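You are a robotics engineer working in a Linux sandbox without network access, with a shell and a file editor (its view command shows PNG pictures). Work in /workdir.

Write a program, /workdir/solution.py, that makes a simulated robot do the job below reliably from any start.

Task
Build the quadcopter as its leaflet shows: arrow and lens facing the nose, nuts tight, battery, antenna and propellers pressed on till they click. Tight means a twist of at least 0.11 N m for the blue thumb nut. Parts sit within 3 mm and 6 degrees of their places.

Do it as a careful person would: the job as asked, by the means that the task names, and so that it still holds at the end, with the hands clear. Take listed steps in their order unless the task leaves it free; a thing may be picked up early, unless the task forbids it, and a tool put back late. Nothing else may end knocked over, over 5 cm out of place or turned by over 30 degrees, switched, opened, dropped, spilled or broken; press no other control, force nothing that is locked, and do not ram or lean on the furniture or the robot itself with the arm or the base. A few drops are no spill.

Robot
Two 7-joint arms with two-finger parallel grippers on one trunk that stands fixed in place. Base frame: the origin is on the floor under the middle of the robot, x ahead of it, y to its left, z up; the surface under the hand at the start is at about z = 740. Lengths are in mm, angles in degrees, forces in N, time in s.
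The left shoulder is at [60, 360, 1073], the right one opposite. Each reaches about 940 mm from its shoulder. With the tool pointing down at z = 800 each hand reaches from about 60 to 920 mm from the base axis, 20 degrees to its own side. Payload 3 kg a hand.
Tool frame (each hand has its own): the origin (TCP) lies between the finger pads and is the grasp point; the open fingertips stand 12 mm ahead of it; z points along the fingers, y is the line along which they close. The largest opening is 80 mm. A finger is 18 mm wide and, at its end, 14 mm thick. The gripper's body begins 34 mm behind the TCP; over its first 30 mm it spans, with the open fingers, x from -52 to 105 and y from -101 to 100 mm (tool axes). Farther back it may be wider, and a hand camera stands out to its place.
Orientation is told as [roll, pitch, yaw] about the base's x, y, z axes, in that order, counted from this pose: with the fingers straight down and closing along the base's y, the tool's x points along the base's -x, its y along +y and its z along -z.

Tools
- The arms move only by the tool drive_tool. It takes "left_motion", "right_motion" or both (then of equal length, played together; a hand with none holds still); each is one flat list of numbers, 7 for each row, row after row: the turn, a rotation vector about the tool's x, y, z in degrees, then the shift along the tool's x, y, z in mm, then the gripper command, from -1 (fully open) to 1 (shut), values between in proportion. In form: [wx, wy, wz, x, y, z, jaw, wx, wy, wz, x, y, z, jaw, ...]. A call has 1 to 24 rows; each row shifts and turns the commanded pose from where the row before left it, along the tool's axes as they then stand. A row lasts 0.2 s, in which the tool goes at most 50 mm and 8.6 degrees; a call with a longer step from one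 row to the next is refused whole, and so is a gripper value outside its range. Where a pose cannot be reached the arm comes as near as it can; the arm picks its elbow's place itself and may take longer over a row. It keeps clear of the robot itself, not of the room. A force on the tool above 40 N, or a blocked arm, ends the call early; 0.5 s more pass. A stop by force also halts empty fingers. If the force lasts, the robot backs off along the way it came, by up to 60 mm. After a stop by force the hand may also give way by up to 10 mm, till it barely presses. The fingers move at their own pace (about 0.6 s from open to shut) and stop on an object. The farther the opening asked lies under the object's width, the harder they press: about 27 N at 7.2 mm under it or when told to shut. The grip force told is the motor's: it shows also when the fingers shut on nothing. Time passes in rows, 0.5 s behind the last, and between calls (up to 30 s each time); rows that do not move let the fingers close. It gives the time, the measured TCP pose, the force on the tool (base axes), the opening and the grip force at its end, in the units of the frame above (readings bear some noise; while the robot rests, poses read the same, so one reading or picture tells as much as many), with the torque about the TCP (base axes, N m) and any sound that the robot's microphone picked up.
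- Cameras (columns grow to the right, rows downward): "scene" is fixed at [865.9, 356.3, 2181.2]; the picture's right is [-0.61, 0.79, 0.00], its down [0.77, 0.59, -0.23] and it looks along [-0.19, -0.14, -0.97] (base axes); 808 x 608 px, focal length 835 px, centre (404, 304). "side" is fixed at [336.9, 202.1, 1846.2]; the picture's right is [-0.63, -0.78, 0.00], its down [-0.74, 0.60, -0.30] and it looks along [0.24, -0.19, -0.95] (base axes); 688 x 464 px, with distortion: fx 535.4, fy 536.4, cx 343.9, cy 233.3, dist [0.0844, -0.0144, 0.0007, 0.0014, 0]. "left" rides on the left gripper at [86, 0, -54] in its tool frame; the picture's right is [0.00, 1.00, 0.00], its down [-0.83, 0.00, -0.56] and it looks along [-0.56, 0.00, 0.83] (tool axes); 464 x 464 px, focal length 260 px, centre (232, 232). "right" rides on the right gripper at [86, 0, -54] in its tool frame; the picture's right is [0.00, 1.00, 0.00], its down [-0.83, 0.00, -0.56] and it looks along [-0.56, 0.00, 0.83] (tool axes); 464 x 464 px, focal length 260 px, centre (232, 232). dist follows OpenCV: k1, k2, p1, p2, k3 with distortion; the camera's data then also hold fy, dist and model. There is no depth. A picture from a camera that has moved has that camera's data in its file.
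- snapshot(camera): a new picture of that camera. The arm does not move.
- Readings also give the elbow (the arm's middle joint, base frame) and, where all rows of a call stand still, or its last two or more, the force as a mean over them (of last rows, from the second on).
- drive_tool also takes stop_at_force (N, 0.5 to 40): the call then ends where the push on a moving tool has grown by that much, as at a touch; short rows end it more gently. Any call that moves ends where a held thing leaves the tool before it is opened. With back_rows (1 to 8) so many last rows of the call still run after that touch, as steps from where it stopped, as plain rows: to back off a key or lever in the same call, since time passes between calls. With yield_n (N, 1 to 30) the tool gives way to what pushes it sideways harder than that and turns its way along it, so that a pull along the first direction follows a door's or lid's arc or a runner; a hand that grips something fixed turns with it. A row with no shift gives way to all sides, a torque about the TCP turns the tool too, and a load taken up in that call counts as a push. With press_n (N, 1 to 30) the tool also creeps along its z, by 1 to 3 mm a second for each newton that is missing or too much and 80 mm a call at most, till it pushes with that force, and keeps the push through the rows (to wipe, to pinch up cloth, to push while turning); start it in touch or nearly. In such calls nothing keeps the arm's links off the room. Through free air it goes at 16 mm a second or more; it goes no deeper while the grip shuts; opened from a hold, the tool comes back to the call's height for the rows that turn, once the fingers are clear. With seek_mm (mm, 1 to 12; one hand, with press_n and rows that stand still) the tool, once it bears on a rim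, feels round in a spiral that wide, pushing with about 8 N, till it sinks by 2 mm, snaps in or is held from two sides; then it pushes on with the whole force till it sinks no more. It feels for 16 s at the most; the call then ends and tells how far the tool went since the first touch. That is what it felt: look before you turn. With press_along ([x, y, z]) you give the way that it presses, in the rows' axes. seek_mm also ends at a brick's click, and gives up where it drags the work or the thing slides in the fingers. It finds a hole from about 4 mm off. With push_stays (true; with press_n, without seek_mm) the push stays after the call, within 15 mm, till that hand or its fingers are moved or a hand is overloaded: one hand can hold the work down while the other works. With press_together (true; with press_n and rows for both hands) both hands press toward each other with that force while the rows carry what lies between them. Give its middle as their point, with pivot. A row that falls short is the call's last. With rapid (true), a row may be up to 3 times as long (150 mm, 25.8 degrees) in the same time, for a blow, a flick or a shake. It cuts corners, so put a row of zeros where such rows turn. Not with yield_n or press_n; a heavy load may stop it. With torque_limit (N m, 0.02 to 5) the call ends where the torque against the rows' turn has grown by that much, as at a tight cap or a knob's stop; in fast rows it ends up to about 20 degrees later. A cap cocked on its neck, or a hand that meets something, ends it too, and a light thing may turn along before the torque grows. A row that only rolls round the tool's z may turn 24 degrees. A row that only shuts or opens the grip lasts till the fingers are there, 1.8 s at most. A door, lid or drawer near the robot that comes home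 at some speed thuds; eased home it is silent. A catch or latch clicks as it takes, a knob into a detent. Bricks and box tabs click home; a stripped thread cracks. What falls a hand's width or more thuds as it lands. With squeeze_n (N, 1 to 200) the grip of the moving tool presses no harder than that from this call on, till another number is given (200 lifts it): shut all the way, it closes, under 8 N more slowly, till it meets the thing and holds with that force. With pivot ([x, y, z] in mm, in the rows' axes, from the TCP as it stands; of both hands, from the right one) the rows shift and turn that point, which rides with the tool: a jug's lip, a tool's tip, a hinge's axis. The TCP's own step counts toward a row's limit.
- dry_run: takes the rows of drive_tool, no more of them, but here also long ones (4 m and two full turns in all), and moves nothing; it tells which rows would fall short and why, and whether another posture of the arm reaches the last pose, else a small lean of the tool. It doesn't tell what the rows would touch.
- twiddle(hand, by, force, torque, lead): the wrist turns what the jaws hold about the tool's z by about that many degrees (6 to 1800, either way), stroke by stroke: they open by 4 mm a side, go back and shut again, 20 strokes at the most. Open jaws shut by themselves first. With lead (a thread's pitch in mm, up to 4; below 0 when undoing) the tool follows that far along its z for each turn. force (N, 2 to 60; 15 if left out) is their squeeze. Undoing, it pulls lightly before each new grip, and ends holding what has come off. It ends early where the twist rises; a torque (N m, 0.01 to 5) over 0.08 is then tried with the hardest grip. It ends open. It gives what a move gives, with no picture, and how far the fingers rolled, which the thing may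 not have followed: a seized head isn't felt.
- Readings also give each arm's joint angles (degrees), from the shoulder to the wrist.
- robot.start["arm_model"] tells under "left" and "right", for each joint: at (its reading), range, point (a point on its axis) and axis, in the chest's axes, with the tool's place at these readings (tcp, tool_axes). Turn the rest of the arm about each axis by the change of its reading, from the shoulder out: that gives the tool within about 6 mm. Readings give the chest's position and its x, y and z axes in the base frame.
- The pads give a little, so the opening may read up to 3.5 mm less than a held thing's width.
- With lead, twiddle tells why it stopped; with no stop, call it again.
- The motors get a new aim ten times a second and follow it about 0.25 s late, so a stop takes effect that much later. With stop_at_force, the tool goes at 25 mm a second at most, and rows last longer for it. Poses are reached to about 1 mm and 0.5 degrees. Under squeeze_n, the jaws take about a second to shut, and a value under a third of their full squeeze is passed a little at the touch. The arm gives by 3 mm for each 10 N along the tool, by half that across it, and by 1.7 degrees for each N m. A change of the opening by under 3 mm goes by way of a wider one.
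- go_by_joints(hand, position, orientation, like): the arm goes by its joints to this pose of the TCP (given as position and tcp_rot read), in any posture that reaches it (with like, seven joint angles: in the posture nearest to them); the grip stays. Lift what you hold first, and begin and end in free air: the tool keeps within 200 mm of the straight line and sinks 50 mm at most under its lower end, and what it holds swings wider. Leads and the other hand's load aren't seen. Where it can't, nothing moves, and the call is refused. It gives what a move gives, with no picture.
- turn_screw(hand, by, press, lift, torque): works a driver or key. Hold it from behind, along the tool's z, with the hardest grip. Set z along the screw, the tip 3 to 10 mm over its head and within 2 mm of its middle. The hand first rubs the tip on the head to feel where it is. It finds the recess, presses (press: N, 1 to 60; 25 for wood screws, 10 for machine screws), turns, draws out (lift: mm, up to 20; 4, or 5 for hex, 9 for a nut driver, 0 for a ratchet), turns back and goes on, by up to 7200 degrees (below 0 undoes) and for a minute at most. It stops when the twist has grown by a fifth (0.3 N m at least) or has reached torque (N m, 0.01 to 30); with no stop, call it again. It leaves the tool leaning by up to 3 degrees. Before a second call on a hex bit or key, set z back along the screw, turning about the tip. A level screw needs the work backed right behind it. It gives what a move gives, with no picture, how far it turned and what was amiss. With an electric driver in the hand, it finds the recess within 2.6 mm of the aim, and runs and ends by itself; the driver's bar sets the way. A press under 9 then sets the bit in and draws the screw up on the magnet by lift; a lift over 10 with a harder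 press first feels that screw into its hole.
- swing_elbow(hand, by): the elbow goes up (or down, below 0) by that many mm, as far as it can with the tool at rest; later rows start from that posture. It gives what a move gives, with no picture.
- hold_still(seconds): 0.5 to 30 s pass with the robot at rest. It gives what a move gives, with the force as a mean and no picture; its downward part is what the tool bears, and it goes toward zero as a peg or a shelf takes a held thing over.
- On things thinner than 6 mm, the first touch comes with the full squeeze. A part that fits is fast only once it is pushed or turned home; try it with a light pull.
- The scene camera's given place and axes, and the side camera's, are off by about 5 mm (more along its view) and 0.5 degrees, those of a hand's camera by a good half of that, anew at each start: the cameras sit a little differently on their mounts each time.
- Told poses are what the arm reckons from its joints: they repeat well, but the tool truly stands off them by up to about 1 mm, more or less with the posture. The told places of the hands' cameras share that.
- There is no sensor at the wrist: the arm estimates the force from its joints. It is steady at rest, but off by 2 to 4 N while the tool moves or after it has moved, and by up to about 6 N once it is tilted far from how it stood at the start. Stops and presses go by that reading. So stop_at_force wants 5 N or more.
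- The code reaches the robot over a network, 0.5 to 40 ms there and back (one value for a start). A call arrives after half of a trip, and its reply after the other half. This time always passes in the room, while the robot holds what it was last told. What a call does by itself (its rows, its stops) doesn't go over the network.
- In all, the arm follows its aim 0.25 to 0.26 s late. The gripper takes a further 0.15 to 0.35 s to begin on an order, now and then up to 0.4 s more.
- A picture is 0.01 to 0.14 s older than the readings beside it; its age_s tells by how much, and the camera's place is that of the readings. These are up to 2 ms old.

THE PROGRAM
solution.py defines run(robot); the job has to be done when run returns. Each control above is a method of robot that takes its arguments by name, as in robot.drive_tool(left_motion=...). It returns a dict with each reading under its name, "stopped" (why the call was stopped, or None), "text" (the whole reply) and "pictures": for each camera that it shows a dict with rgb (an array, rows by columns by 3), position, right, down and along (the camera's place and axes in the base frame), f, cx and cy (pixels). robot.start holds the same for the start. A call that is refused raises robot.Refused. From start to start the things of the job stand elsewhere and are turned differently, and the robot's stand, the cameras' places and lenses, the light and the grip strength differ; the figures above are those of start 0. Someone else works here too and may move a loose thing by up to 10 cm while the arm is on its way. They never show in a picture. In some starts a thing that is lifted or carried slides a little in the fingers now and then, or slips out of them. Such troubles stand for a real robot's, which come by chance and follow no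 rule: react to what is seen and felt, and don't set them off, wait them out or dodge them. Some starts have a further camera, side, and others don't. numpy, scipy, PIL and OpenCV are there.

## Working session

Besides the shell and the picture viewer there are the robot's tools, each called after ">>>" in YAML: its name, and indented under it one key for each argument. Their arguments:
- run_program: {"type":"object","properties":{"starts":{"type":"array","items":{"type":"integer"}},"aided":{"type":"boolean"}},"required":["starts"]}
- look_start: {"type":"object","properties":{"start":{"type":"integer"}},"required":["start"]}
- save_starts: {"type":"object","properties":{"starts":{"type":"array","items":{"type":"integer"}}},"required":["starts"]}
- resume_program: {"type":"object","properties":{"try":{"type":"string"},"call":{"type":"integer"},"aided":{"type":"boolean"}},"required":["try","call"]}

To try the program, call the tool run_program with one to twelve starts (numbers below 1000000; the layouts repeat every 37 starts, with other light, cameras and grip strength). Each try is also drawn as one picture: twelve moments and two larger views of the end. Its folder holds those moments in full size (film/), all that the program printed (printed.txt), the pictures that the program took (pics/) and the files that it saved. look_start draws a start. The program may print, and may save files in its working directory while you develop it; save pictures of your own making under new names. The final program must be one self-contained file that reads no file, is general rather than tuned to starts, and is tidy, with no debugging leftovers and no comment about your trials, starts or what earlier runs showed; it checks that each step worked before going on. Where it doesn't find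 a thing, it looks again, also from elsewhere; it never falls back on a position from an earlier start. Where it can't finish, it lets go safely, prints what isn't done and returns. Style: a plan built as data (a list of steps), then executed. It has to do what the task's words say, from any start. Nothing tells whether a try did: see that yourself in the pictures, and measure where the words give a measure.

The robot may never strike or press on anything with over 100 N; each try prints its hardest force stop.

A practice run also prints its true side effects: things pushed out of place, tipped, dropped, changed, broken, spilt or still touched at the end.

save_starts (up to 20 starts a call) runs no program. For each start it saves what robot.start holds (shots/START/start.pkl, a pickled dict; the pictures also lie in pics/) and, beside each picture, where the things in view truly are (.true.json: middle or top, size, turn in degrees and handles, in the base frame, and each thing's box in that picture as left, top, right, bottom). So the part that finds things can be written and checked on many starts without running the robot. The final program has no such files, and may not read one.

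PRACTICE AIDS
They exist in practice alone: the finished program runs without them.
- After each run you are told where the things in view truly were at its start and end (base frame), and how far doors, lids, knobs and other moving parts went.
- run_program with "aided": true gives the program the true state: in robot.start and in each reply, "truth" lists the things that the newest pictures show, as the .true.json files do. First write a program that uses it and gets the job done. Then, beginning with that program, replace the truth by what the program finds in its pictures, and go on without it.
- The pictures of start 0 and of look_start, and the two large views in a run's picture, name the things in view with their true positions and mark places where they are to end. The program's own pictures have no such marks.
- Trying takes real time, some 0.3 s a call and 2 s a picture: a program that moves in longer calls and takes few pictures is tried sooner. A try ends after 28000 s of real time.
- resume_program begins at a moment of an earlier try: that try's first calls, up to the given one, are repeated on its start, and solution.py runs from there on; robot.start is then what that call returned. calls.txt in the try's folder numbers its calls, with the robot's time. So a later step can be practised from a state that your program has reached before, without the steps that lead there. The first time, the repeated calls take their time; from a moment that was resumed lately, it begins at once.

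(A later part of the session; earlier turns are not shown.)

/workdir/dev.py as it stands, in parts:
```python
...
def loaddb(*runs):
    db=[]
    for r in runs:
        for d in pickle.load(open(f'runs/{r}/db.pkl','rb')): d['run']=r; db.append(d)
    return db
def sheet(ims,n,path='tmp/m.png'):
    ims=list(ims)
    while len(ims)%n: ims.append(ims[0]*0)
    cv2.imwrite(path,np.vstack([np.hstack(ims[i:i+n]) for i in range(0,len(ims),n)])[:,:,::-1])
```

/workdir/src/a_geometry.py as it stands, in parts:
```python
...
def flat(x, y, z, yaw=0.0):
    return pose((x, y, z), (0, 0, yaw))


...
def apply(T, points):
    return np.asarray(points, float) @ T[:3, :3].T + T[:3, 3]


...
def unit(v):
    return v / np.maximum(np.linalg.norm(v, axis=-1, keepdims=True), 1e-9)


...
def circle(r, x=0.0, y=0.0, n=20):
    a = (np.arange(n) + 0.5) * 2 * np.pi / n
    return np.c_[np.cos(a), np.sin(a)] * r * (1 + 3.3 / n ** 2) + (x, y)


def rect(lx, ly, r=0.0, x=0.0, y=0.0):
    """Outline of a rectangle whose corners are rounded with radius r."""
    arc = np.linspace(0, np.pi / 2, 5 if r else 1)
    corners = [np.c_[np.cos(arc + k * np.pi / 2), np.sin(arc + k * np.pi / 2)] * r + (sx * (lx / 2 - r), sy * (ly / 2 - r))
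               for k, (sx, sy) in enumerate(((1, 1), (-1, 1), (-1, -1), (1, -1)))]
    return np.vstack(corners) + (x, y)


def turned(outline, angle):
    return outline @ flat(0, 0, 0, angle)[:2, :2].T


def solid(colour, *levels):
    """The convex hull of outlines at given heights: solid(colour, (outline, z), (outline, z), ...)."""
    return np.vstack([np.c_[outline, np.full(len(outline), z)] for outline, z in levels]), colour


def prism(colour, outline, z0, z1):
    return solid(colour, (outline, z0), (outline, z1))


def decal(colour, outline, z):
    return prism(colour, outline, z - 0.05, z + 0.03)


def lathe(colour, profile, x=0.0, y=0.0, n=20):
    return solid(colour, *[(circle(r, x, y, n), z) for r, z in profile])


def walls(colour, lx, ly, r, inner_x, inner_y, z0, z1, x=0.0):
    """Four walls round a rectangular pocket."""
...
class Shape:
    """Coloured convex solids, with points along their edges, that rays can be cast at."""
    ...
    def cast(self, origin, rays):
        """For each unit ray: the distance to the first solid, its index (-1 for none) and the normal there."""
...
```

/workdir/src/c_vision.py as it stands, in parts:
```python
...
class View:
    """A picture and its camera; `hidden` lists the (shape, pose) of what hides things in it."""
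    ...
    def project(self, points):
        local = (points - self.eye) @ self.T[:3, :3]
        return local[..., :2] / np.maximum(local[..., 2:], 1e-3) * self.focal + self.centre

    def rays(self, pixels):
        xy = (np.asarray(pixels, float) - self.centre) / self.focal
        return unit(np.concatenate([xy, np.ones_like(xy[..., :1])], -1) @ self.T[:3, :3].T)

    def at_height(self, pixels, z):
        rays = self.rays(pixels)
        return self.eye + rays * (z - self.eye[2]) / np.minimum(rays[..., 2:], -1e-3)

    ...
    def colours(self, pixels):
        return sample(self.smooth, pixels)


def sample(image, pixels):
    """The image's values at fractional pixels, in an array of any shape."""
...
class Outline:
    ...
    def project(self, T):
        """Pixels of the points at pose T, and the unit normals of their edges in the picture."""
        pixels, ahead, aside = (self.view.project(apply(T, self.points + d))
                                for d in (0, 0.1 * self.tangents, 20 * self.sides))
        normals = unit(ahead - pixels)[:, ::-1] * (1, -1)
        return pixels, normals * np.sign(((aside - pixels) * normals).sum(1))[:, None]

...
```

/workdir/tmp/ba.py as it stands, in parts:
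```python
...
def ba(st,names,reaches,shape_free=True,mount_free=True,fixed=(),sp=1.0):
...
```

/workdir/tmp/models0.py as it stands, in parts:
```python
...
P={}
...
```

View /workdir/tmp/m.png

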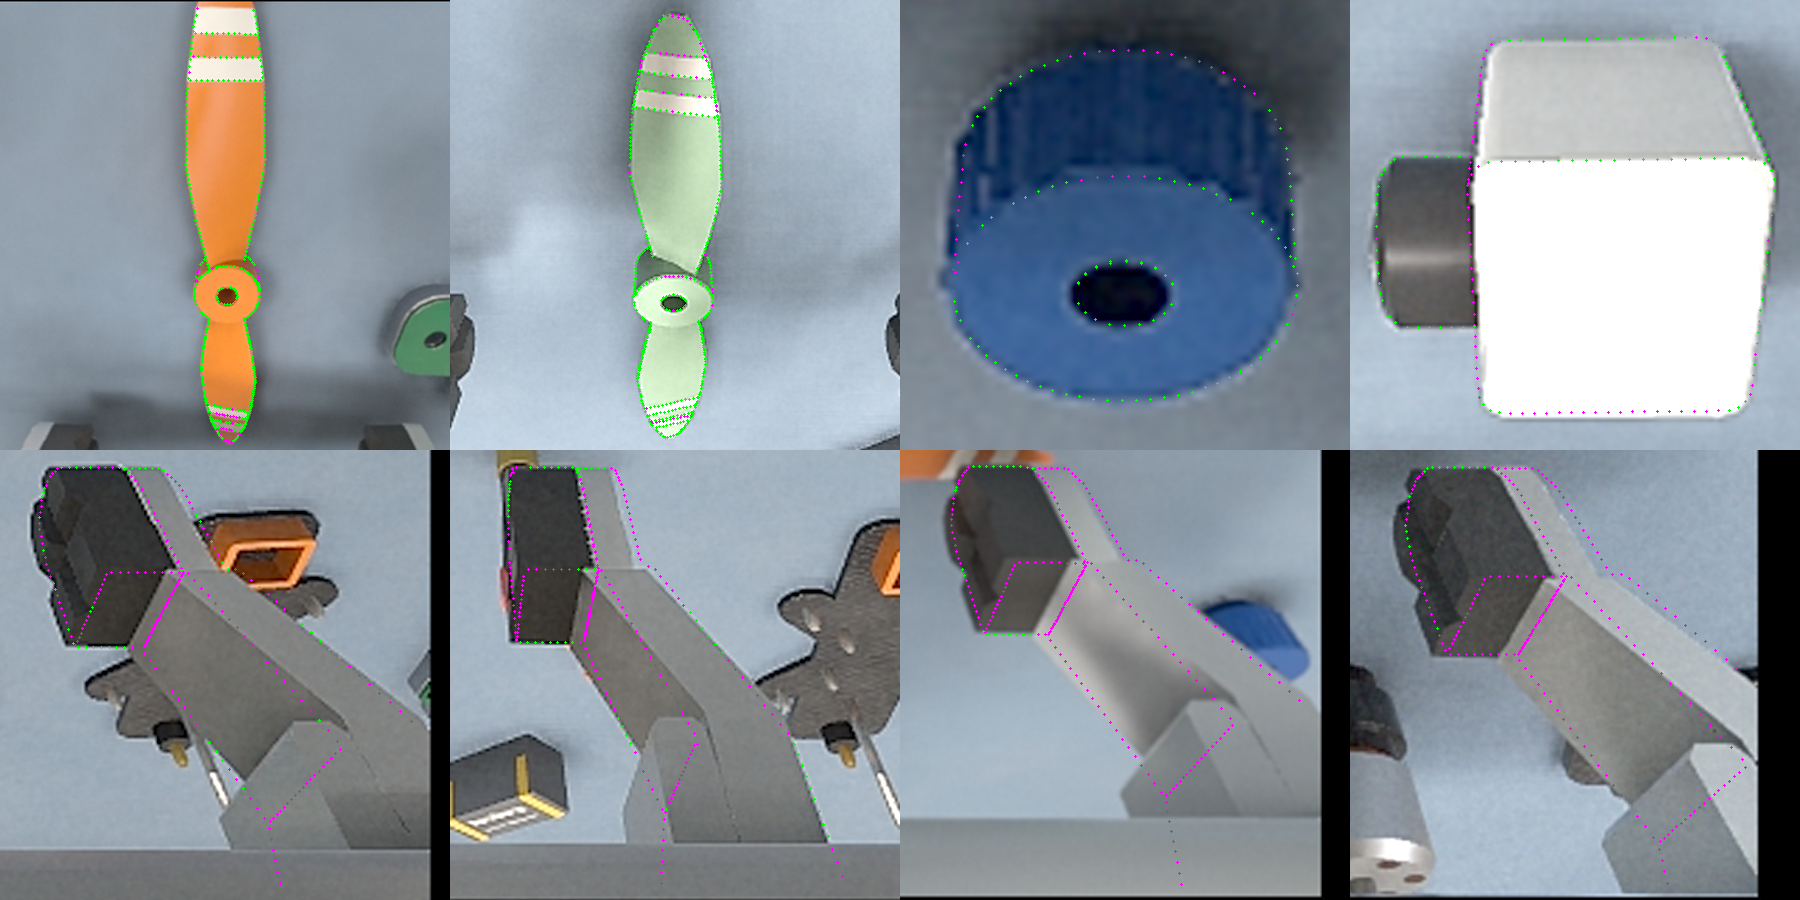

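```bash
cd /workdir
cat > src/b_parts.py <<'EOF'


# ---------------------------------------------------------------- the kit: x points to the nose, z up from a part's foot

TABLE = 740.0
MAT, HOLE, BLACK, CARBON, CHIP = (105, 128, 152), (10, 11, 13), (22, 22, 23), (52, 50, 50), (62, 60, 60)
STEEL, SILVER, WHITE, GOLD, YELLOW = (135, 133, 126), (185, 186, 190), (225, 222, 214), (160, 125, 42), (205, 158, 45)
RED, ORANGE, GREEN, MINT, BLUE = (175, 32, 30), (225, 105, 35), (42, 115, 66), (145, 182, 135), (32, 75, 155)
BOTH = (1, -1)
STUD, POCKET, POST, ARM, MOTOR = 44.0, 71.2, -71.1, 75.0, 45.0


def frame_solids():
    out = [prism(CARBON, rect(168.2, 46, 10, 2), 0.6, 3.7)]
    for angle in (45, 135, 225, 315):
        out.append(prism(CARBON, turned(np.vstack([circle(11, 46, n=24), circle(11, 20)]), angle), 0.6, 3.7))
        out += [lathe(STEEL, [(2.3, 3.7), (2.3, 9.7), (1.35, 11.7)], *turned(np.array([r, 0]), angle), n=12) for r in (22, 46)]
    for s in BOTH:
        out += [lathe((90, 89, 85), [(2.5, 3.7), (2.5, 33.7)], s * STUD, n=12),
                lathe(STEEL, [(2.5, 33.7), (2.5, 49.8), (1.4, 51.8)], s * STUD, n=12)]
    return out + walls(ORANGE, 28.5, 28.5, 2.5, 22.6, 22.6, 3.7, 12.1, POCKET) + [
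        lathe((35, 35, 35), [(7.45, 3.7), (7.45, 11.8)], POST), lathe(GOLD, [(3, 11.8), (3, 18.2), (1.3, 20.3)], POST, n=12)]


def arm_solids(colour):
    def beam(*stations):
        return prism(CARBON, np.array([(x, s * w) for x, w in stations for s in BOTH]), 4.2, 12)
    return [beam((-61, 8), (-24.5, 8), (-6, 7)), beam((-6, 7), (MOTOR, 8.9)),
            lathe(CARBON, [(14.9, 4.2), (14.9, 12)], MOTOR, n=24), prism((35, 35, 36), rect(43.5, 23.8, 6, 35.5), 0, 3.8),
            lathe((35, 35, 36), [(14, 12), (14, 16.6)], MOTOR, n=24),
            lathe(colour, [(14, 16.6), (14, 29.8), (11.8, 32)], MOTOR, n=28),
            lathe(STEEL, [(2.5, 32), (2.5, 39), (1.35, 41)], MOTOR, n=12), decal(WHITE, rect(6.1, 8.1, 0, -13), 13.6),
            *[decal(HOLE, circle(2.8, r - ARM), 12) for r in (22, 46)],
            *[decal((95, 50, 35), turned(circle(1.9, 9.4, n=10), a) + (MOTOR, 0), 32) for a in range(0, 360, 60)]]


def board_solids():
    out = []
    for outline in (rect(106.6, 24.8, 8.3), rect(58.8, 52.8, 7.4)):
        out += [prism(GREEN, outline, 6.4, 8), prism((85, 87, 90), outline, 0, 6.4)]
    for s in BOTH:
        out += [decal(HOLE, circle(2.9, s * STUD), 8), decal(CHIP, rect(7.3, 12.3, 0, s * 26), 8.35)]
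        out += [decal(CHIP, rect(5.3, 4.8, 0, x, s * 22.5), 8.35) for x in range(-20, 21, 8)]
        out += [lathe(STEEL, [(1.6, 8), (1.6, 15), (0.75, 17)], s * 12, k * 12, 10) for k in BOTH]
    return out


def controller_solids():
    return [prism(BLUE, rect(34.3, 34.3, 4), 2.5, 8), prism((22, 35, 65), rect(34, 34, 4), 0, 2.5),
            *[decal(HOLE, circle(1.95, a * 12, b * 12), 8) for a in BOTH for b in BOTH],
            decal(CHIP, rect(9.2, 9.2, 0, -8), 8.3), *[decal(CHIP, rect(5.2, 3.2, 0, -1, s * 12), 8.3) for s in BOTH],
            decal(WHITE, rect(7, 5.2, 0, 2.45), 8), decal(WHITE, np.array([(5.9, 7.1), (5.9, -7.1), (15.6, 0)]), 8)]


def camera_solids():
    lens, _ = lathe(BLACK, [(6.85, 10.8), (6.85, 17.2), (5.85, 18.2)])
    return [prism(WHITE, rect(21.7, 21.7, 2), 0, 27.2), (lens[:, [2, 0, 1]] + (0, 0, 18), BLACK)]


def canopy_solids():
    return [prism(MINT, rect(108, 26, 9), 0, 14.9), prism(MINT, rect(73.6, 44, 7.7), 0, 14.9),
            *walls(MINT, 65, 37, 3, 59, 31, 14.9, 19.9), *[decal(HOLE, circle(2.85, s * STUD), 14.9) for s in BOTH],
            *[decal((190, 145, 50), rect(3, 12, 0, s * 8), 14.9) for s in BOTH]]


def nut_solids():
    return [lathe(BLUE, [(9.15, 2.6), (9.15, 11.7)], n=24), lathe(BLUE, [(6, 0), (6, 2.6)]), decal(HOLE, circle(2.6), 11.7)]


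def battery_solids():
    return [prism((68, 68, 70), rect(58, 30, 2.2), 0, 25), *[prism(YELLOW, rect(5.2, 30.2, 0, s * 23), 8.5, 25.1) for s in BOTH]]


def antenna_solids():
    return [lathe(GOLD, [(6.3, 0), (6.3, 12)]), lathe(BLACK, [(5.9, 12), (5.9, 23.7), (2.5, 26.4)]),
            lathe(BLACK, [(2.5, 26.4), (2.5, 43.7)], n=12), lathe(RED, [(6.2, 43.7), (7.85, 45.3), (7.85, 54.5), (4.9, 57.5)])]


def propeller_solids(colour, twist):
    stations = (6.5, 18, 29, 41, 51, 57, 59.5)
    stripes = (43.2, 46.7, 49.9, 53.4)

    def section(x):
        width = np.interp(x, stations, (4.1, 6.5, 8.05, 7.2, 5.4, 3.1, 1.5))
        rise = np.interp(x, stations, (2.4, 2.9, 2.5, 1.7, 1.15, 0.7, 0.5))
        return [(x, s * width, 5.2 + twist * s * rise + t) for s in BOTH for t in (-0.5, 0.5)]
    out = [lathe(colour, [(7.9, 0), (7.9, 9.2)]), decal(HOLE, circle(2.5), 9.2)]
    cuts = sorted(stations + stripes)
    for a, b in zip(cuts, cuts[1:]):
        shade = WHITE if np.searchsorted(stripes, (a + b) / 2) % 2 else colour
        out += [(np.array(section(a) + section(b)) * (s, s, 1), shade) for s in BOTH]
    return out


def finger_solids():
    """The finger on the tool's +y side, with its face at y = 0, drawn a little fat."""
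    def block(colour, *levels):
        return solid(colour, *[(rect(lx, y1 - y0, 0, 0, (y0 + y1) / 2), z) for lx, y0, y1, z in levels])
    return [block((24, 24, 24), (18, -1, 9, -6), (18, -1, 9, 9), (11, -1, 9, 13)),
            block((120, 122, 122), (18, 8, 15, -6), (18, 8, 15, 9), (11, 8, 15, 13)),
            block((120, 122, 122), (19, 7, 16, -5), (21, 14, 26, -22)), block((120, 122, 122), (22, 8, 26, -20), (22, 8, 26, -38))]
EOF
cat > solution.py <<'EOF'
import numpy as np, cv2, pickle, json, time
from scipy.spatial.transform import Rotation as Rot
R0=np.diag([-1.,1,-1])
def Rof(yaw,pitch): return Rot.from_euler('xyz',[0,pitch,yaw],degrees=True).as_matrix()@R0
def run(robot):
    st={'r':robot.start}; H=('left','right')
    def pose(h):
        r=st['r']; return np.array(r[h+'_position'],float), Rot.from_euler('xyz',r[h+'_tcp_rot'],degrees=True).as_matrix()@R0
    def move(goal,jaw=-1,still=2):
        n=1; P={h:pose(h) for h in goal}
        for h,(p2,R2) in goal.items():
            p,R=P[h]; n=int(max(n,np.ceil(np.linalg.norm(p2-p)/40),np.ceil(np.degrees(np.linalg.norm(Rot.from_matrix(R.T@R2).as_rotvec()))/7)))
        a={}
        for h,(p2,R2) in goal.items():
            p,R=P[h]; w=Rot.from_matrix(R.T@R2).as_rotvec()
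            a[h+'_motion']=[float(x) for x in np.ravel([[*np.degrees(w/n),*((R@Rot.from_rotvec(w*i/n).as_matrix()).T@(p2-p)/n),jaw] for i in range(n)]+[[0]*6+[jaw]]*still)]
        st['r']=r=robot.drive_tool(**a)
        for h in goal:
            e=np.linalg.norm(pose(h)[0]-goal[h][0])
            if e>2 or r['stopped']: print('ERR',h,goal[h][0].round(),e,r['stopped'])
    db=[]
    def snap(h,name):
        c=robot.snapshot(camera=h)['pictures'][h]; p,R=pose(h)
        db.append(dict(name=name,h=h,cam=c,p=p,R=R,w=st['r'][h+'_gripper_width']))
    move({h:(np.r_[pose(h)[0][:2],1090],R0) for h in H})
    R=Rof(0,20)
    for x,yl,yr in ((420,420,-140),(420,140,-420),(660,140,-420),(660,420,-140)):
        for dy in (-25,25):
            move({h:(np.array([x,y+dy,1160.])-R@[86,0,-54],R) for h,y in zip(H,(yl,yr))})
            for h in H: snap(h,'survey')
    move({h:(np.array([300,s*520,1050.]),R0) for h,s in zip(H,(1,-1))})
    db.append(dict(name='scene',cam=robot.snapshot(camera='scene')['pictures']['scene']))
    pickle.dump(db,open('db.pkl','wb'))
    if abs(robot.start['left_position'][0]-551.5)<0.2:
        move({'left':(np.array([420,0,850.]),R0)},still=0); print(pose('left')[0])
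        for i in range(3): st['r']=robot.drive_tool(left_motion=[0]*6+[-1]); print(pose('left')[0],st['r']['left_tcp_rot'],st['r']['left_contact_force'])
        for d in ([0.3,0,0],[0.3,0,0],[-0.3,0,0],[-0.3,0,0],[0,0.3,0],[0,0.3,0],[0,-1,0],[0,0,20],[0,0,20],[0,0,-40]):
            st['r']=robot.drive_tool(left_motion=[0,0,0]+d+[-1]+[0]*6+[-1]); print(d,pose('left')[0],st['r']['left_tcp_rot'],st['r']['left_contact_force'])
EOF
```

```text
(no output)
```

>>> run_program:
  starts: [0,4,7,14,21,25]

```text
start 0: the program ran to its end; ended at 35 s after 41 calls; force stops 0; side effects: none; picture: runs/006_start0/film.png
truly, at the start (base frame, mm): carbon frame middle [550.0, 80.0, 766.0], turned -85.0 degrees; red motor arm middle [882.0, 426.0, 760.0], turned -61.0 degrees; silver motor arm middle [611.0, 459.0, 760.0], turned -99.0 degrees; red motor arm middle [519.0, 437.0, 760.0], turned -63.0 degrees; silver motor arm middle [664.0, 279.0, 760.0], turned -180.0 degrees; green power board middle [562.0, 209.0, 748.0], turned 96.0 degrees; blue flight controller middle [753.0, 209.0, 744.0], turned -144.0 degrees; white camera middle [782.0, -195.0, 754.0], turned -84.0 degrees; green canopy middle [767.0, 361.0, 750.0], turned 92.0 degrees; orange propeller middle [561.0, -33.0, 745.0], turned 114.0 degrees; green propeller middle [681.0, -193.0, 745.0], turned 96.0 degrees; orange propeller middle [405.0, -227.0, 745.0], turned -2.0 degrees; green propeller middle [511.0, -305.0, 745.0], turned -115.0 degrees; blue thumb nut middle [817.0, -276.0, 746.0], turned 93.0 degrees; blue thumb nut middle [571.0, -169.0, 746.0], turned -147.0 degrees; yellow banded battery middle [668.0, -71.0, 753.0], turned 40.0 degrees
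truly, at the end (base frame, mm): carbon frame middle [550.0, 80.0, 766.0], turned -85.0 degrees; red motor arm middle [882.0, 426.0, 760.0], turned -61.0 degrees; silver motor arm middle [611.0, 459.0, 760.0], turned -99.0 degrees; red motor arm middle [519.0, 437.0, 760.0], turned -63.0 degrees; silver motor arm middle [664.0, 279.0, 760.0], turned -180.0 degrees; green power board middle [562.0, 209.0, 748.0], turned 96.0 degrees; blue flight controller middle [753.0, 209.0, 744.0], turned -144.0 degrees; white camera middle [782.0, -195.0, 754.0], turned -84.0 degrees; green canopy middle [767.0, 361.0, 750.0], turned 92.0 degrees; orange propeller middle [561.0, -33.0, 745.0], turned 114.0 degrees; green propeller middle [681.0, -193.0, 745.0], turned 96.0 degrees; orange propeller middle [405.0, -227.0, 745.0], turned -2.0 degrees; green propeller middle [511.0, -305.0, 745.0], turned -115.0 degrees; blue thumb nut middle [817.0, -276.0, 746.0], turned 93.0 degrees; blue thumb nut middle [571.0, -169.0, 746.0], turned -147.0 degrees; yellow banded battery middle [668.0, -71.0, 753.0], turned 40.0 degrees
ERR left [ 722.  115. 1080.] 7.3288403060642064 None
ERR right [ 722. -115. 1080.] 23.12092562069905 None
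[420.8   1.  850.3]
[421.4   1.  850.4] [0.0, 0.1, 0.2] [0.7, -0.8, -1.0]
[421.4   1.  850.4] [0.0, 0.1, 0.2] [0.9, -1.1, -0.7]
[421.4   1.  850.4] [0.0, 0.1, 0.2] [0.8, -1.2, -0.8]
[0.3, 0, 0] [421.4   1.  850.4] [0.0, 0.1, 0.2] [0.6, -1.2, -0.9]
[0.3, 0, 0] [421.4   1.  850.4] [0.0, 0.1, 0.2] [0.6, -1.3, -1.1]
[-0.3, 0, 0] [421.4   1.  850.4] [0.0, 0.1, 0.2] [0.6, -1.3, -0.9]
[-0.3, 0, 0] [421.4   1.  850.4] [0.0, 0.1, 0.2] [0.6, -1.2, -0.9]
[0, 0.3, 0] [421.4   1.  850.4] [0.0, 0.1, 0.2] [0.8, -1.3, -1.0]
[0, 0.3, 0] [421.4   1.  850.4] [0.0, 0.1, 0.2] [0.8, -1.0, -0.9]
[0, -1, 0] [4.218e+02 1.000e-01 8.501e+02] [0.0, 0.1, 0.2] [0.7, -0.4, -1.3]
[0, 0, 20] [4.218e+02 5.000e-01 8.298e+02] [0.0, 0.1, 0.2] [0.3, -0.3, 1.4]
[0, 0, 20] [4.217e+02 1.000e-01 8.096e+02] [0.0, 0.1, 0.2] [1.1, -0.1, 0.6]
[0, 0, -40] [4.216e+02 3.000e-01 8.499e+02] [0.0, 0.0, 0.1] [0.2, -0.4, -0.4]

start 4: the program ran to its end; ended at 21 s after 27 calls; force stops 0; side effects: none; picture: runs/006_start4/film.png
truly, at the start (base frame, mm): carbon frame middle [591.0, -10.0, 766.0], turned 118.0 degrees; red motor arm middle [698.0, 148.0, 760.0], turned 51.0 degrees; silver motor arm middle [604.0, 253.0, 760.0], turned -3.0 degrees; red motor arm middle [733.0, 294.0, 760.0], turned 69.0 degrees; silver motor arm middle [934.0, 278.0, 760.0], turned -134.0 degrees; green power board middle [841.0, 16.0, 748.0], turned -119.0 degrees; blue flight controller middle [829.0, 116.0, 744.0], turned 8.0 degrees; white camera middle [645.0, -215.0, 754.0], turned 154.0 degrees; green canopy middle [861.0, 403.0, 750.0], turned -93.0 degrees; orange propeller middle [844.0, -487.0, 745.0], turned -84.0 degrees; green propeller middle [816.0, -177.0, 745.0], turned 116.0 degrees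; orange propeller middle [640.0, -355.0, 745.0], turned -72.0 degrees; green propeller middle [702.0, -454.0, 745.0], turned -86.0 degrees; blue thumb nut middle [808.0, -282.0, 746.0], turned 61.0 degrees; blue thumb nut middle [723.0, -192.0, 746.0], turned -89.0 degrees; yellow banded battery middle [611.0, -138.0, 753.0], turned 4.0 degrees
truly, at the end (base frame, mm): carbon frame middle [591.0, -10.0, 766.0], turned 118.0 degrees; red motor arm middle [698.0, 148.0, 760.0], turned 51.0 degrees; silver motor arm middle [604.0, 253.0, 760.0], turned -3.0 degrees; red motor arm middle [733.0, 294.0, 760.0], turned 69.0 degrees; silver motor arm middle [934.0, 278.0, 760.0], turned -134.0 degrees; green power board middle [841.0, 16.0, 748.0], turned -119.0 degrees; blue flight controller middle [829.0, 116.0, 744.0], turned 8.0 degrees; white camera middle [645.0, -215.0, 754.0], turned 154.0 degrees; green canopy middle [861.0, 403.0, 750.0], turned -93.0 degrees; orange propeller middle [844.0, -487.0, 745.0], turned -84.0 degrees; green propeller middle [816.0, -177.0, 745.0], turned 116.0 degrees; orange propeller middle [640.0, -355.0, 745.0], turned -72.0 degrees; green propeller middle [702.0, -454.0, 745.0], turned -86.0 degrees; blue thumb nut middle [808.0, -282.0, 746.0], turned 61.0 degrees; blue thumb nut middle [723.0, -192.0, 746.0], turned -89.0 degrees; yellow banded battery middle [611.0, -138.0, 753.0], turned 4.0 degrees
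ERR left [ 722.  115. 1080.] 8.276246306112293 None
ERR right [ 722. -115. 1080.] 17.388712462132005 None

start 7: the program ran to its end; ended at 23 s after 27 calls; force stops 0; side effects: none; picture: runs/006_start7/film.png
truly, at the start (base frame, mm): carbon frame middle [572.0, -148.0, 766.0], turned -114.0 degrees; red motor arm middle [546.0, 93.0, 760.0], turned -30.0 degrees; silver motor arm middle [550.0, 228.0, 760.0], turned -37.0 degrees; red motor arm middle [711.0, 193.0, 760.0], turned 98.0 degrees; silver motor arm middle [455.0, -18.0, 760.0], turned -177.0 degrees; green power board middle [688.0, 13.0, 748.0], turned 173.0 degrees; blue flight controller middle [689.0, 373.0, 744.0], turned 178.0 degrees; white camera middle [568.0, -515.0, 754.0], turned 3.0 degrees; green canopy middle [897.0, 198.0, 750.0], turned -45.0 degrees; orange propeller middle [733.0, -319.0, 745.0], turned 150.0 degrees; green propeller middle [727.0, -175.0, 745.0], turned -172.0 degrees; orange propeller middle [560.0, -258.0, 745.0], turned -88.0 degrees; green propeller middle [657.0, -537.0, 745.0], turned 86.0 degrees; blue thumb nut middle [426.0, -275.0, 746.0], turned 159.0 degrees; blue thumb nut middle [640.0, -377.0, 746.0], turned 94.0 degrees; yellow banded battery middle [848.0, -467.0, 753.0], turned 74.0 degrees
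truly, at the end (base frame, mm): carbon frame middle [572.0, -148.0, 766.0], turned -114.0 degrees; red motor arm middle [546.0, 93.0, 760.0], turned -30.0 degrees; silver motor arm middle [550.0, 228.0, 760.0], turned -37.0 degrees; red motor arm middle [711.0, 193.0, 760.0], turned 98.0 degrees; silver motor arm middle [455.0, -18.0, 760.0], turned -177.0 degrees; green power board middle [688.0, 13.0, 748.0], turned 173.0 degrees; blue flight controller middle [689.0, 373.0, 744.0], turned 178.0 degrees; white camera middle [568.0, -515.0, 754.0], turned 3.0 degrees; green canopy middle [897.0, 198.0, 750.0], turned -45.0 degrees; orange propeller middle [733.0, -319.0, 745.0], turned 150.0 degrees; green propeller middle [727.0, -175.0, 745.0], turned -172.0 degrees; orange propeller middle [560.0, -258.0, 745.0], turned -88.0 degrees; green propeller middle [657.0, -537.0, 745.0], turned 86.0 degrees; blue thumb nut middle [426.0, -275.0, 746.0], turned 159.0 degrees; blue thumb nut middle [640.0, -377.0, 746.0], turned 94.0 degrees; yellow banded battery middle [848.0, -467.0, 753.0], turned 74.0 degrees
ERR left [ 722.  115. 1080.] 8.365730423817086 None
ERR right [ 722. -115. 1080.] 23.27324505308461 None

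start 14: the program ran to its end; ended at 20 s after 27 calls; force stops 0; side effects: none; picture: runs/006_start14/film.png
truly, at the start (base frame, mm): carbon frame middle [589.0, 37.0, 766.0], turned 175.0 degrees; red motor arm middle [553.0, 193.0, 760.0], turned -18.0 degrees; silver motor arm middle [707.0, 246.0, 760.0], turned -61.0 degrees; red motor arm middle [796.0, 130.0, 760.0], turned 164.0 degrees; silver motor arm middle [683.0, 467.0, 760.0], turned -60.0 degrees; green power board middle [749.0, 45.0, 748.0], turned -80.0 degrees; blue flight controller middle [919.0, 335.0, 744.0], turned -41.0 degrees; white camera middle [539.0, -108.0, 754.0], turned -79.0 degrees; green canopy middle [803.0, 320.0, 750.0], turned 168.0 degrees; orange propeller middle [674.0, -93.0, 745.0], turned 78.0 degrees; green propeller middle [930.0, -242.0, 745.0], turned 50.0 degrees; orange propeller middle [609.0, -397.0, 745.0], turned 91.0 degrees; green propeller middle [642.0, -297.0, 745.0], turned -23.0 degrees; blue thumb nut middle [826.0, -253.0, 746.0], turned -150.0 degrees; blue thumb nut middle [585.0, -181.0, 746.0], turned 138.0 degrees; yellow banded battery middle [815.0, -70.0, 753.0], turned -116.0 degrees
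truly, at the end (base frame, mm): carbon frame middle [589.0, 37.0, 766.0], turned 175.0 degrees; red motor arm middle [553.0, 193.0, 760.0], turned -18.0 degrees; silver motor arm middle [707.0, 246.0, 760.0], turned -61.0 degrees; red motor arm middle [796.0, 130.0, 760.0], turned 164.0 degrees; silver motor arm middle [683.0, 467.0, 760.0], turned -60.0 degrees; green power board middle [749.0, 45.0, 748.0], turned -80.0 degrees; blue flight controller middle [919.0, 335.0, 744.0], turned -41.0 degrees; white camera middle [539.0, -108.0, 754.0], turned -79.0 degrees; green canopy middle [803.0, 320.0, 750.0], turned 168.0 degrees; orange propeller middle [674.0, -93.0, 745.0], turned 78.0 degrees; green propeller middle [930.0, -242.0, 745.0], turned 50.0 degrees; orange propeller middle [609.0, -397.0, 745.0], turned 91.0 degrees; green propeller middle [642.0, -297.0, 745.0], turned -23.0 degrees; blue thumb nut middle [826.0, -253.0, 746.0], turned -150.0 degrees; blue thumb nut middle [585.0, -181.0, 746.0], turned 138.0 degrees; yellow banded battery middle [815.0, -70.0, 753.0], turned -116.0 degrees
ERR left [ 722.  115. 1080.] 6.792840525354668 None
ERR right [ 722. -115. 1080.] 17.366292156410776 None

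start 21: the program ran to its end; ended at 21 s after 27 calls; force stops 0; side effects: none; picture: runs/006_start21/film.png
truly, at the start (base frame, mm): carbon frame middle [616.0, -69.0, 766.0], turned -90.0 degrees; red motor arm middle [627.0, 66.0, 760.0], turned 105.0 degrees; silver motor arm middle [565.0, 171.0, 760.0], turned 5.0 degrees; red motor arm middle [725.0, 395.0, 760.0], turned -12.0 degrees; silver motor arm middle [756.0, -79.0, 760.0], turned 91.0 degrees; green power board middle [707.0, 109.0, 748.0], turned -2.0 degrees; blue flight controller middle [524.0, 278.0, 744.0], turned 99.0 degrees; white camera middle [808.0, -362.0, 754.0], turned -173.0 degrees; green canopy middle [770.0, 262.0, 750.0], turned -165.0 degrees; orange propeller middle [648.0, -215.0, 745.0], turned 180.0 degrees; green propeller middle [452.0, -48.0, 745.0], turned -46.0 degrees; orange propeller middle [910.0, -319.0, 745.0], turned -90.0 degrees; green propeller middle [429.0, -407.0, 745.0], turned 124.0 degrees; blue thumb nut middle [664.0, -322.0, 746.0], turned 160.0 degrees; blue thumb nut middle [753.0, -303.0, 746.0], turned 44.0 degrees; yellow banded battery middle [582.0, -259.0, 753.0], turned 47.0 degrees
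truly, at the end (base frame, mm): carbon frame middle [616.0, -69.0, 766.0], turned -90.0 degrees; red motor arm middle [627.0, 66.0, 760.0], turned 105.0 degrees; silver motor arm middle [565.0, 171.0, 760.0], turned 5.0 degrees; red motor arm middle [725.0, 395.0, 760.0], turned -12.0 degrees; silver motor arm middle [756.0, -79.0, 760.0], turned 91.0 degrees; green power board middle [707.0, 109.0, 748.0], turned -2.0 degrees; blue flight controller middle [524.0, 278.0, 744.0], turned 99.0 degrees; white camera middle [808.0, -362.0, 754.0], turned -173.0 degrees; green canopy middle [770.0, 262.0, 750.0], turned -165.0 degrees; orange propeller middle [648.0, -215.0, 745.0], turned 180.0 degrees; green propeller middle [452.0, -48.0, 745.0], turned -46.0 degrees; orange propeller middle [910.0, -319.0, 745.0], turned -90.0 degrees; green propeller middle [429.0, -407.0, 745.0], turned 124.0 degrees; blue thumb nut middle [664.0, -322.0, 746.0], turned 160.0 degrees; blue thumb nut middle [753.0, -303.0, 746.0], turned 44.0 degrees; yellow banded battery middle [582.0, -259.0, 753.0], turned 47.0 degrees
ERR left [ 722.  115. 1080.] 8.119536458053991 None
ERR right [ 722. -115. 1080.] 22.803888407862686 None

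start 25: the program ran to its end; ended at 23 s after 27 calls; force stops 0; side effects: none; picture: runs/006_start25/film.png
truly, at the start (base frame, mm): carbon frame middle [471.0, -38.0, 766.0], turned 6.0 degrees; red motor arm middle [650.0, 263.0, 760.0], turned 57.0 degrees; silver motor arm middle [797.0, 381.0, 760.0], turned 8.0 degrees; red motor arm middle [383.0, 253.0, 760.0], turned 29.0 degrees; silver motor arm middle [481.0, 149.0, 760.0], turned -85.0 degrees; green power board middle [598.0, -56.0, 748.0], turned 10.0 degrees; blue flight controller middle [569.0, 140.0, 744.0], turned 174.0 degrees; white camera middle [473.0, -508.0, 754.0], turned -169.0 degrees; green canopy middle [830.0, 266.0, 750.0], turned 74.0 degrees; orange propeller middle [604.0, -157.0, 745.0], turned -77.0 degrees; green propeller middle [448.0, -218.0, 745.0], turned 20.0 degrees; orange propeller middle [476.0, -371.0, 745.0], turned 57.0 degrees; green propeller middle [641.0, -312.0, 745.0], turned -154.0 degrees; blue thumb nut middle [731.0, -186.0, 746.0], turned -149.0 degrees; blue thumb nut middle [717.0, -492.0, 746.0], turned -126.0 degrees; yellow banded battery middle [932.0, -317.0, 753.0], turned 51.0 degrees
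truly, at the end (base frame, mm): carbon frame middle [471.0, -38.0, 766.0], turned 6.0 degrees; red motor arm middle [650.0, 263.0, 760.0], turned 57.0 degrees; silver motor arm middle [797.0, 381.0, 760.0], turned 8.0 degrees; red motor arm middle [383.0, 253.0, 760.0], turned 29.0 degrees; silver motor arm middle [481.0, 149.0, 760.0], turned -85.0 degrees; green power board middle [598.0, -56.0, 748.0], turned 10.0 degrees; blue flight controller middle [569.0, 140.0, 744.0], turned 174.0 degrees; white camera middle [473.0, -508.0, 754.0], turned -169.0 degrees; green canopy middle [830.0, 266.0, 750.0], turned 74.0 degrees; orange propeller middle [604.0, -157.0, 745.0], turned -77.0 degrees; green propeller middle [448.0, -218.0, 745.0], turned 20.0 degrees; orange propeller middle [476.0, -371.0, 745.0], turned 57.0 degrees; green propeller middle [641.0, -312.0, 745.0], turned -154.0 degrees; blue thumb nut middle [731.0, -186.0, 746.0], turned -149.0 degrees; blue thumb nut middle [717.0, -492.0, 746.0], turned -126.0 degrees; yellow banded battery middle [932.0, -317.0, 753.0], turned 51.0 degrees
ERR left [ 722.  115. 1080.] 8.545259638527652 None
ERR right [ 722. -115. 1080.] 17.465470108295662 None
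```

```bash
cd /workdir
cat > tmp/st.py <<'EOF'
import sys,time; sys.path.insert(0,'/workdir')
from dev import loaddb,sheet
for f in ('a_geometry','b_parts','c_vision'): exec(open(f'src/{f}.py').read())
def stereo(a,b):
    # a on the left of b, in the picture's sense; b is turned and shifted into a's rows
    base=b.eye-a.eye; x=unit(base); z=unit(a.T[:3,2]-x*(a.T[:3,2]@x)); R=np.c_[x,np.cross(z,x),z]
    uv=np.stack(np.meshgrid(np.arange(-64,464.),np.arange(464.)),-1); rays=np.dstack([(uv-a.centre)/a.focal,np.ones(uv.shape[:2])])@R.T
    ims=[sample(v.image,v.project(v.eye+rays*100)) for v in (a,b)]
    ims=[np.clip(i*110/i.mean(),0,255).astype(np.uint8) for i in ims]
    d=cv2.StereoSGBM_create(16,80,5,P1=300,P2=2400,disp12MaxDiff=1,uniquenessRatio=8,speckleWindowSize=40,speckleRange=1,mode=cv2.STEREO_SGBM_MODE_HH).compute(*ims)/16
    depth=np.where(d>=16,a.focal[0]*np.linalg.norm(base)/np.maximum(d,1),np.nan)
    return ims[0],a.eye+rays*depth[...,None]
if __name__=='__main__':
  out=[]
  for r in ('006_start7',):
    db=loaddb(r)
    for i in (0,1,8,9,12,13):
        a,b=View(db[i]['cam']),View(db[i+2]['cam']); t=time.time()
        im,P=stereo(a,b); h=P[...,2]-740
        col=cv2.applyColorMap(np.clip(np.sqrt(np.clip(np.nan_to_num(h)+10,0,400))*14,0,255).astype('uint8'),cv2.COLORMAP_TURBO)[:,:,::-1].copy(); col[np.isnan(h)]=0
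        out+=[im[::-1,:63:-1],col[::-1,:63:-1]]
  print(time.time()-t); sheet([cv2.resize(o,(400,400),interpolation=cv2.INTER_AREA) for o in out],4)
EOF
python3 tmp/st.py
```

```text
0.19210195541381836
```

View /workdir/tmp/m.png

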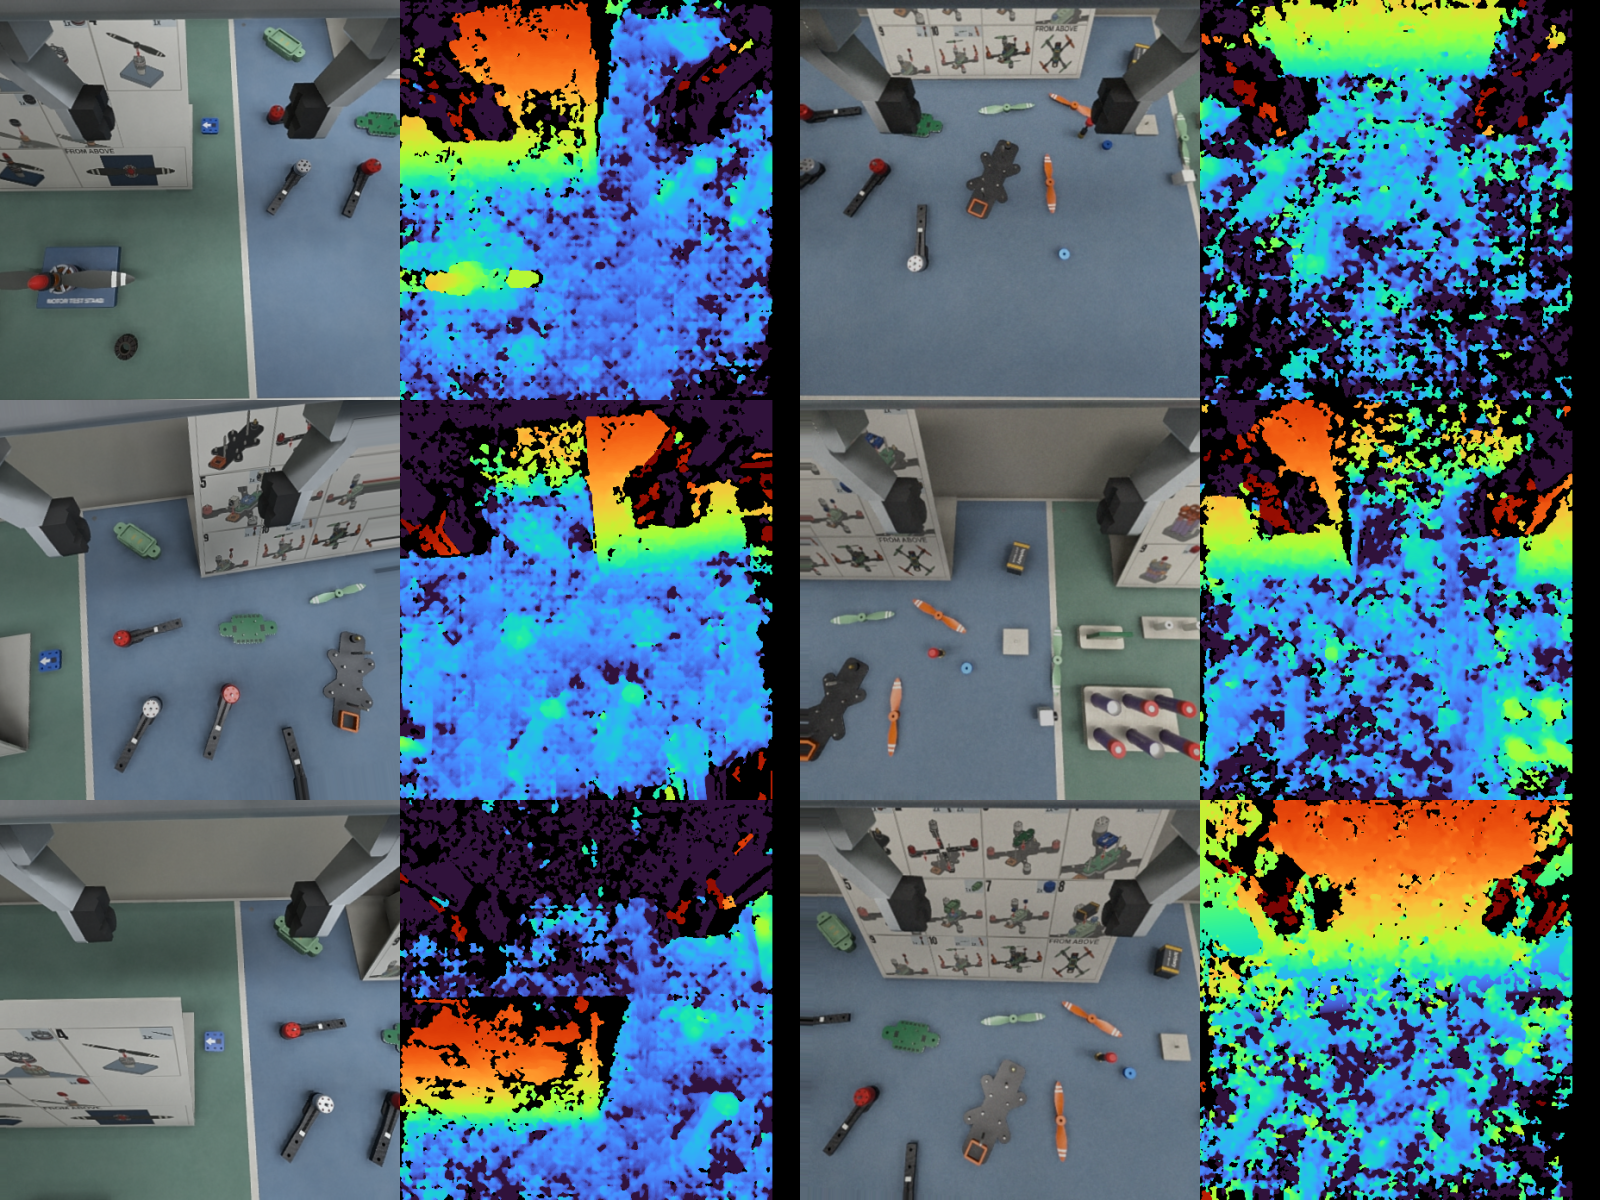

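```bash
cd /workdir; cat > tmp/common.py <<'EOF'
import sys,time,json,pickle,glob; sys.path.insert(0,'/workdir')
from dev import loaddb,sheet
TRUE={'carbon frame':('frame',-90,(-2,0,0)),'silver motor arm':('silver arm',0,(0.5,0,0)),'red motor arm':('red arm',0,(0.5,0,0)),'green power board':('power board',90,(0,0,0)),
 'blue flight controller':('flight controller',-90,(0,0,0)),'green canopy':('canopy',90,(0,0,0)),'white camera':('camera',-90,(-3.5,0,0)),'yellow banded battery':('battery',90,(0,0,0)),
 'blue thumb nut':('nut',0,(0,0,0)),'orange propeller':('orange propeller',90,(0,0,0)),'green propeller':('green propeller',90,(0,0,0))}
def truth(s):
    return [(TRUE[t['name']][0],flat(*t['centre'][:2],740,t['yaw']+TRUE[t['name']][1])@pose(TRUE[t['name']][2])) for t in json.load(open(f'/workdir/shots/{s}/pics/000_scene.true.json'))['things']]
EOF
cat > tmp/col.py <<'EOF'
exec(open('tmp/common.py').read())
for f in ('a_geometry','b_parts','c_vision'): exec(open(f'src/{f}.py').read())
SH={'frame':frame_solids(),'silver arm':arm_solids(SILVER),'red arm':arm_solids(RED),'power board':board_solids(),'flight controller':controller_solids(),'canopy':canopy_solids(),'camera':camera_solids(),'battery':battery_solids(),'nut':nut_solids(),'orange propeller':propeller_solids(ORANGE,1),'green propeller':propeller_solids(MINT,-1)}
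SH={k:Shape(v) for k,v in SH.items()}
import collections; D=collections.defaultdict(list)
uv=np.stack(np.meshgrid(np.arange(464.),np.arange(300.)),-1)
for s in (0,4,7,14,21,25):
    db=[d for d in loaddb(f'006_start{s}') if d['name']=='survey']; tr=truth(s); ref={}
    for h in ('left','right'):
        c=[]
        for d in db[:8]:
            if d['h']==h:
                v=View(d['cam']); P=v.at_height(uv,740); c.append(v.smooth[:300][(abs(P[...,0]-480)<170)&(abs(P[...,1])<250)])
        ref[h]=np.median(np.vstack(c),0)
    print(s,ref)
    for d in db:
        v=View(d['cam']); im=v.smooth[:300]*np.array(MAT)/ref[d['h']]; ch=np.log(im[...,[0,2]]+1)-np.log(im[...,[1]]+1)
        m=np.linalg.norm(ch-[-0.198,0.172],axis=2)<0.08; im=im*128/np.median(im[m][:,1]); D['mat'].append(im[m][::200])
        g=(ch[...,1]<-0.1)&(ch[...,0]<-0.12); g=cv2.erode(g.astype('uint8'),np.ones((25,25)))>0; D['lawn'].append(im[g][::50])
        P=v.at_height(uv,740)
        for k,T in tr:
            near=np.linalg.norm(P[...,:2]-T[:2,3],axis=2)<110
            if near.sum()<10: continue
            dep,wh,nn=SH[k].cast(apply(inv(T),v.eye),v.rays(uv[near])@T[:3,:3])
            for c in np.unique(SH[k].colours,axis=0):
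                M=np.zeros((300,464),'uint8'); M[near]=(wh>=0)&(SH[k].colours[wh]==c).all(1)&(nn[:,2]>0.8); M=cv2.erode(M,np.ones((4,4)))>0
                if M.any(): D[k,tuple(c.astype(int).tolist())].append(im[M])
for k,c in D.items():
    c=np.vstack(c); o=c[np.argsort(c.sum(1))]; n=len(o)
    if n>40: print(k,n,*[np.median(o[int(a*n):int(b*n)],0).round() for a,b in ((0.02,0.12),(0.4,0.6),(0.88,0.98))])
EOF
python3 tmp/col.py
```

```text
0 {'left': array([105.021286, 119.90775 , 133.83817 ], dtype=float32), 'right': array([102.3281 , 115.16014, 128.11418], dtype=float32)}
4 {'left': array([ 99.57123, 115.88195, 130.92545], dtype=float32), 'right': array([102.3725 , 106.9863 , 114.17792], dtype=float32)}
7 {'left': array([108.32948, 130.33511, 153.97823], dtype=float32), 'right': array([113.856255, 132.53807 , 150.26508 ], dtype=float32)}
14 {'left': array([ 93.99999 , 110.729294, 127.689514], dtype=float32), 'right': array([102.3611 , 125.45459, 146.38586], dtype=float32)}
21 {'left': array([116.30695, 135.06813, 147.97371], dtype=float32), 'right': array([107.92845, 132.52481, 150.90454], dtype=float32)}
25 {'left': array([108.11206 , 124.334076, 141.70763 ], dtype=float32), 'right': array([112.05172, 126.34634, 140.02695], dtype=float32)}
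mat 37939 [ 87. 106. 126.] [105. 128. 152.] [116. 141. 167.]
('frame', (52, 50, 50)) 134209 [43. 44. 46.] [71. 73. 76.] [120. 124. 129.]
('silver arm', (52, 50, 50)) 19160 [31. 32. 33.] [62. 66. 69.] [105. 111. 116.]
('silver arm', (185, 186, 190)) 793 [117. 123. 127.] [208. 213. 220.] [241. 257. 272.]
('red arm', (52, 50, 50)) 16328 [31. 32. 33.] [59. 62. 64.] [109. 112. 118.]
('red arm', (175, 32, 30)) 642 [125.  34.  30.] [187.  61.  55.] [229. 134. 132.]
('power board', (42, 115, 66)) 27718 [38. 91. 62.] [ 66. 118.  91.] [127. 162. 147.]
('power board', (62, 60, 60)) 401 [42. 65. 56.] [75. 86. 83.] [ 88. 104.  96.]
('orange propeller', (225, 105, 35)) 17260 [187.  97.  37.] [211. 120.  61.] [230. 158. 124.]
('green propeller', (145, 182, 135)) 14444 [115. 148. 133.] [144. 184. 157.] [176. 211. 191.]
('nut', (32, 75, 155)) 737 [ 24.  58. 121.] [ 74. 116. 170.] [117. 176. 236.]
('silver arm', (225, 222, 214)) 119 [58. 60. 63.] [195. 205. 209.] [234. 244. 245.]
('flight controller', (32, 75, 155)) 1774 [ 48.  84. 151.] [ 70. 111. 191.] [134. 161. 213.]
('flight controller', (62, 60, 60)) 222 [45. 52. 71.] [ 59.  73. 103.] [ 90. 110. 175.]
('flight controller', (225, 222, 214)) 89 [108. 133. 180.] [215. 226. 236.] [235. 250. 259.]
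('camera', (22, 22, 23)) 68 [31. 40. 50.] [ 99. 107. 112.] [207. 210. 211.]
('camera', (225, 222, 214)) 4456 [130. 140. 145.] [217. 225. 229.] [239. 256. 261.]
('canopy', (145, 182, 135)) 11449 [ 95. 125. 102.] [122. 158. 131.] [146. 185. 156.]
('battery', (68, 68, 70)) 12349 [80. 84. 88.] [120. 125. 129.] [183. 192. 194.]
('battery', (205, 158, 45)) 75 [91. 97. 94.] [187. 173.  95.] [228. 214. 138.]
```

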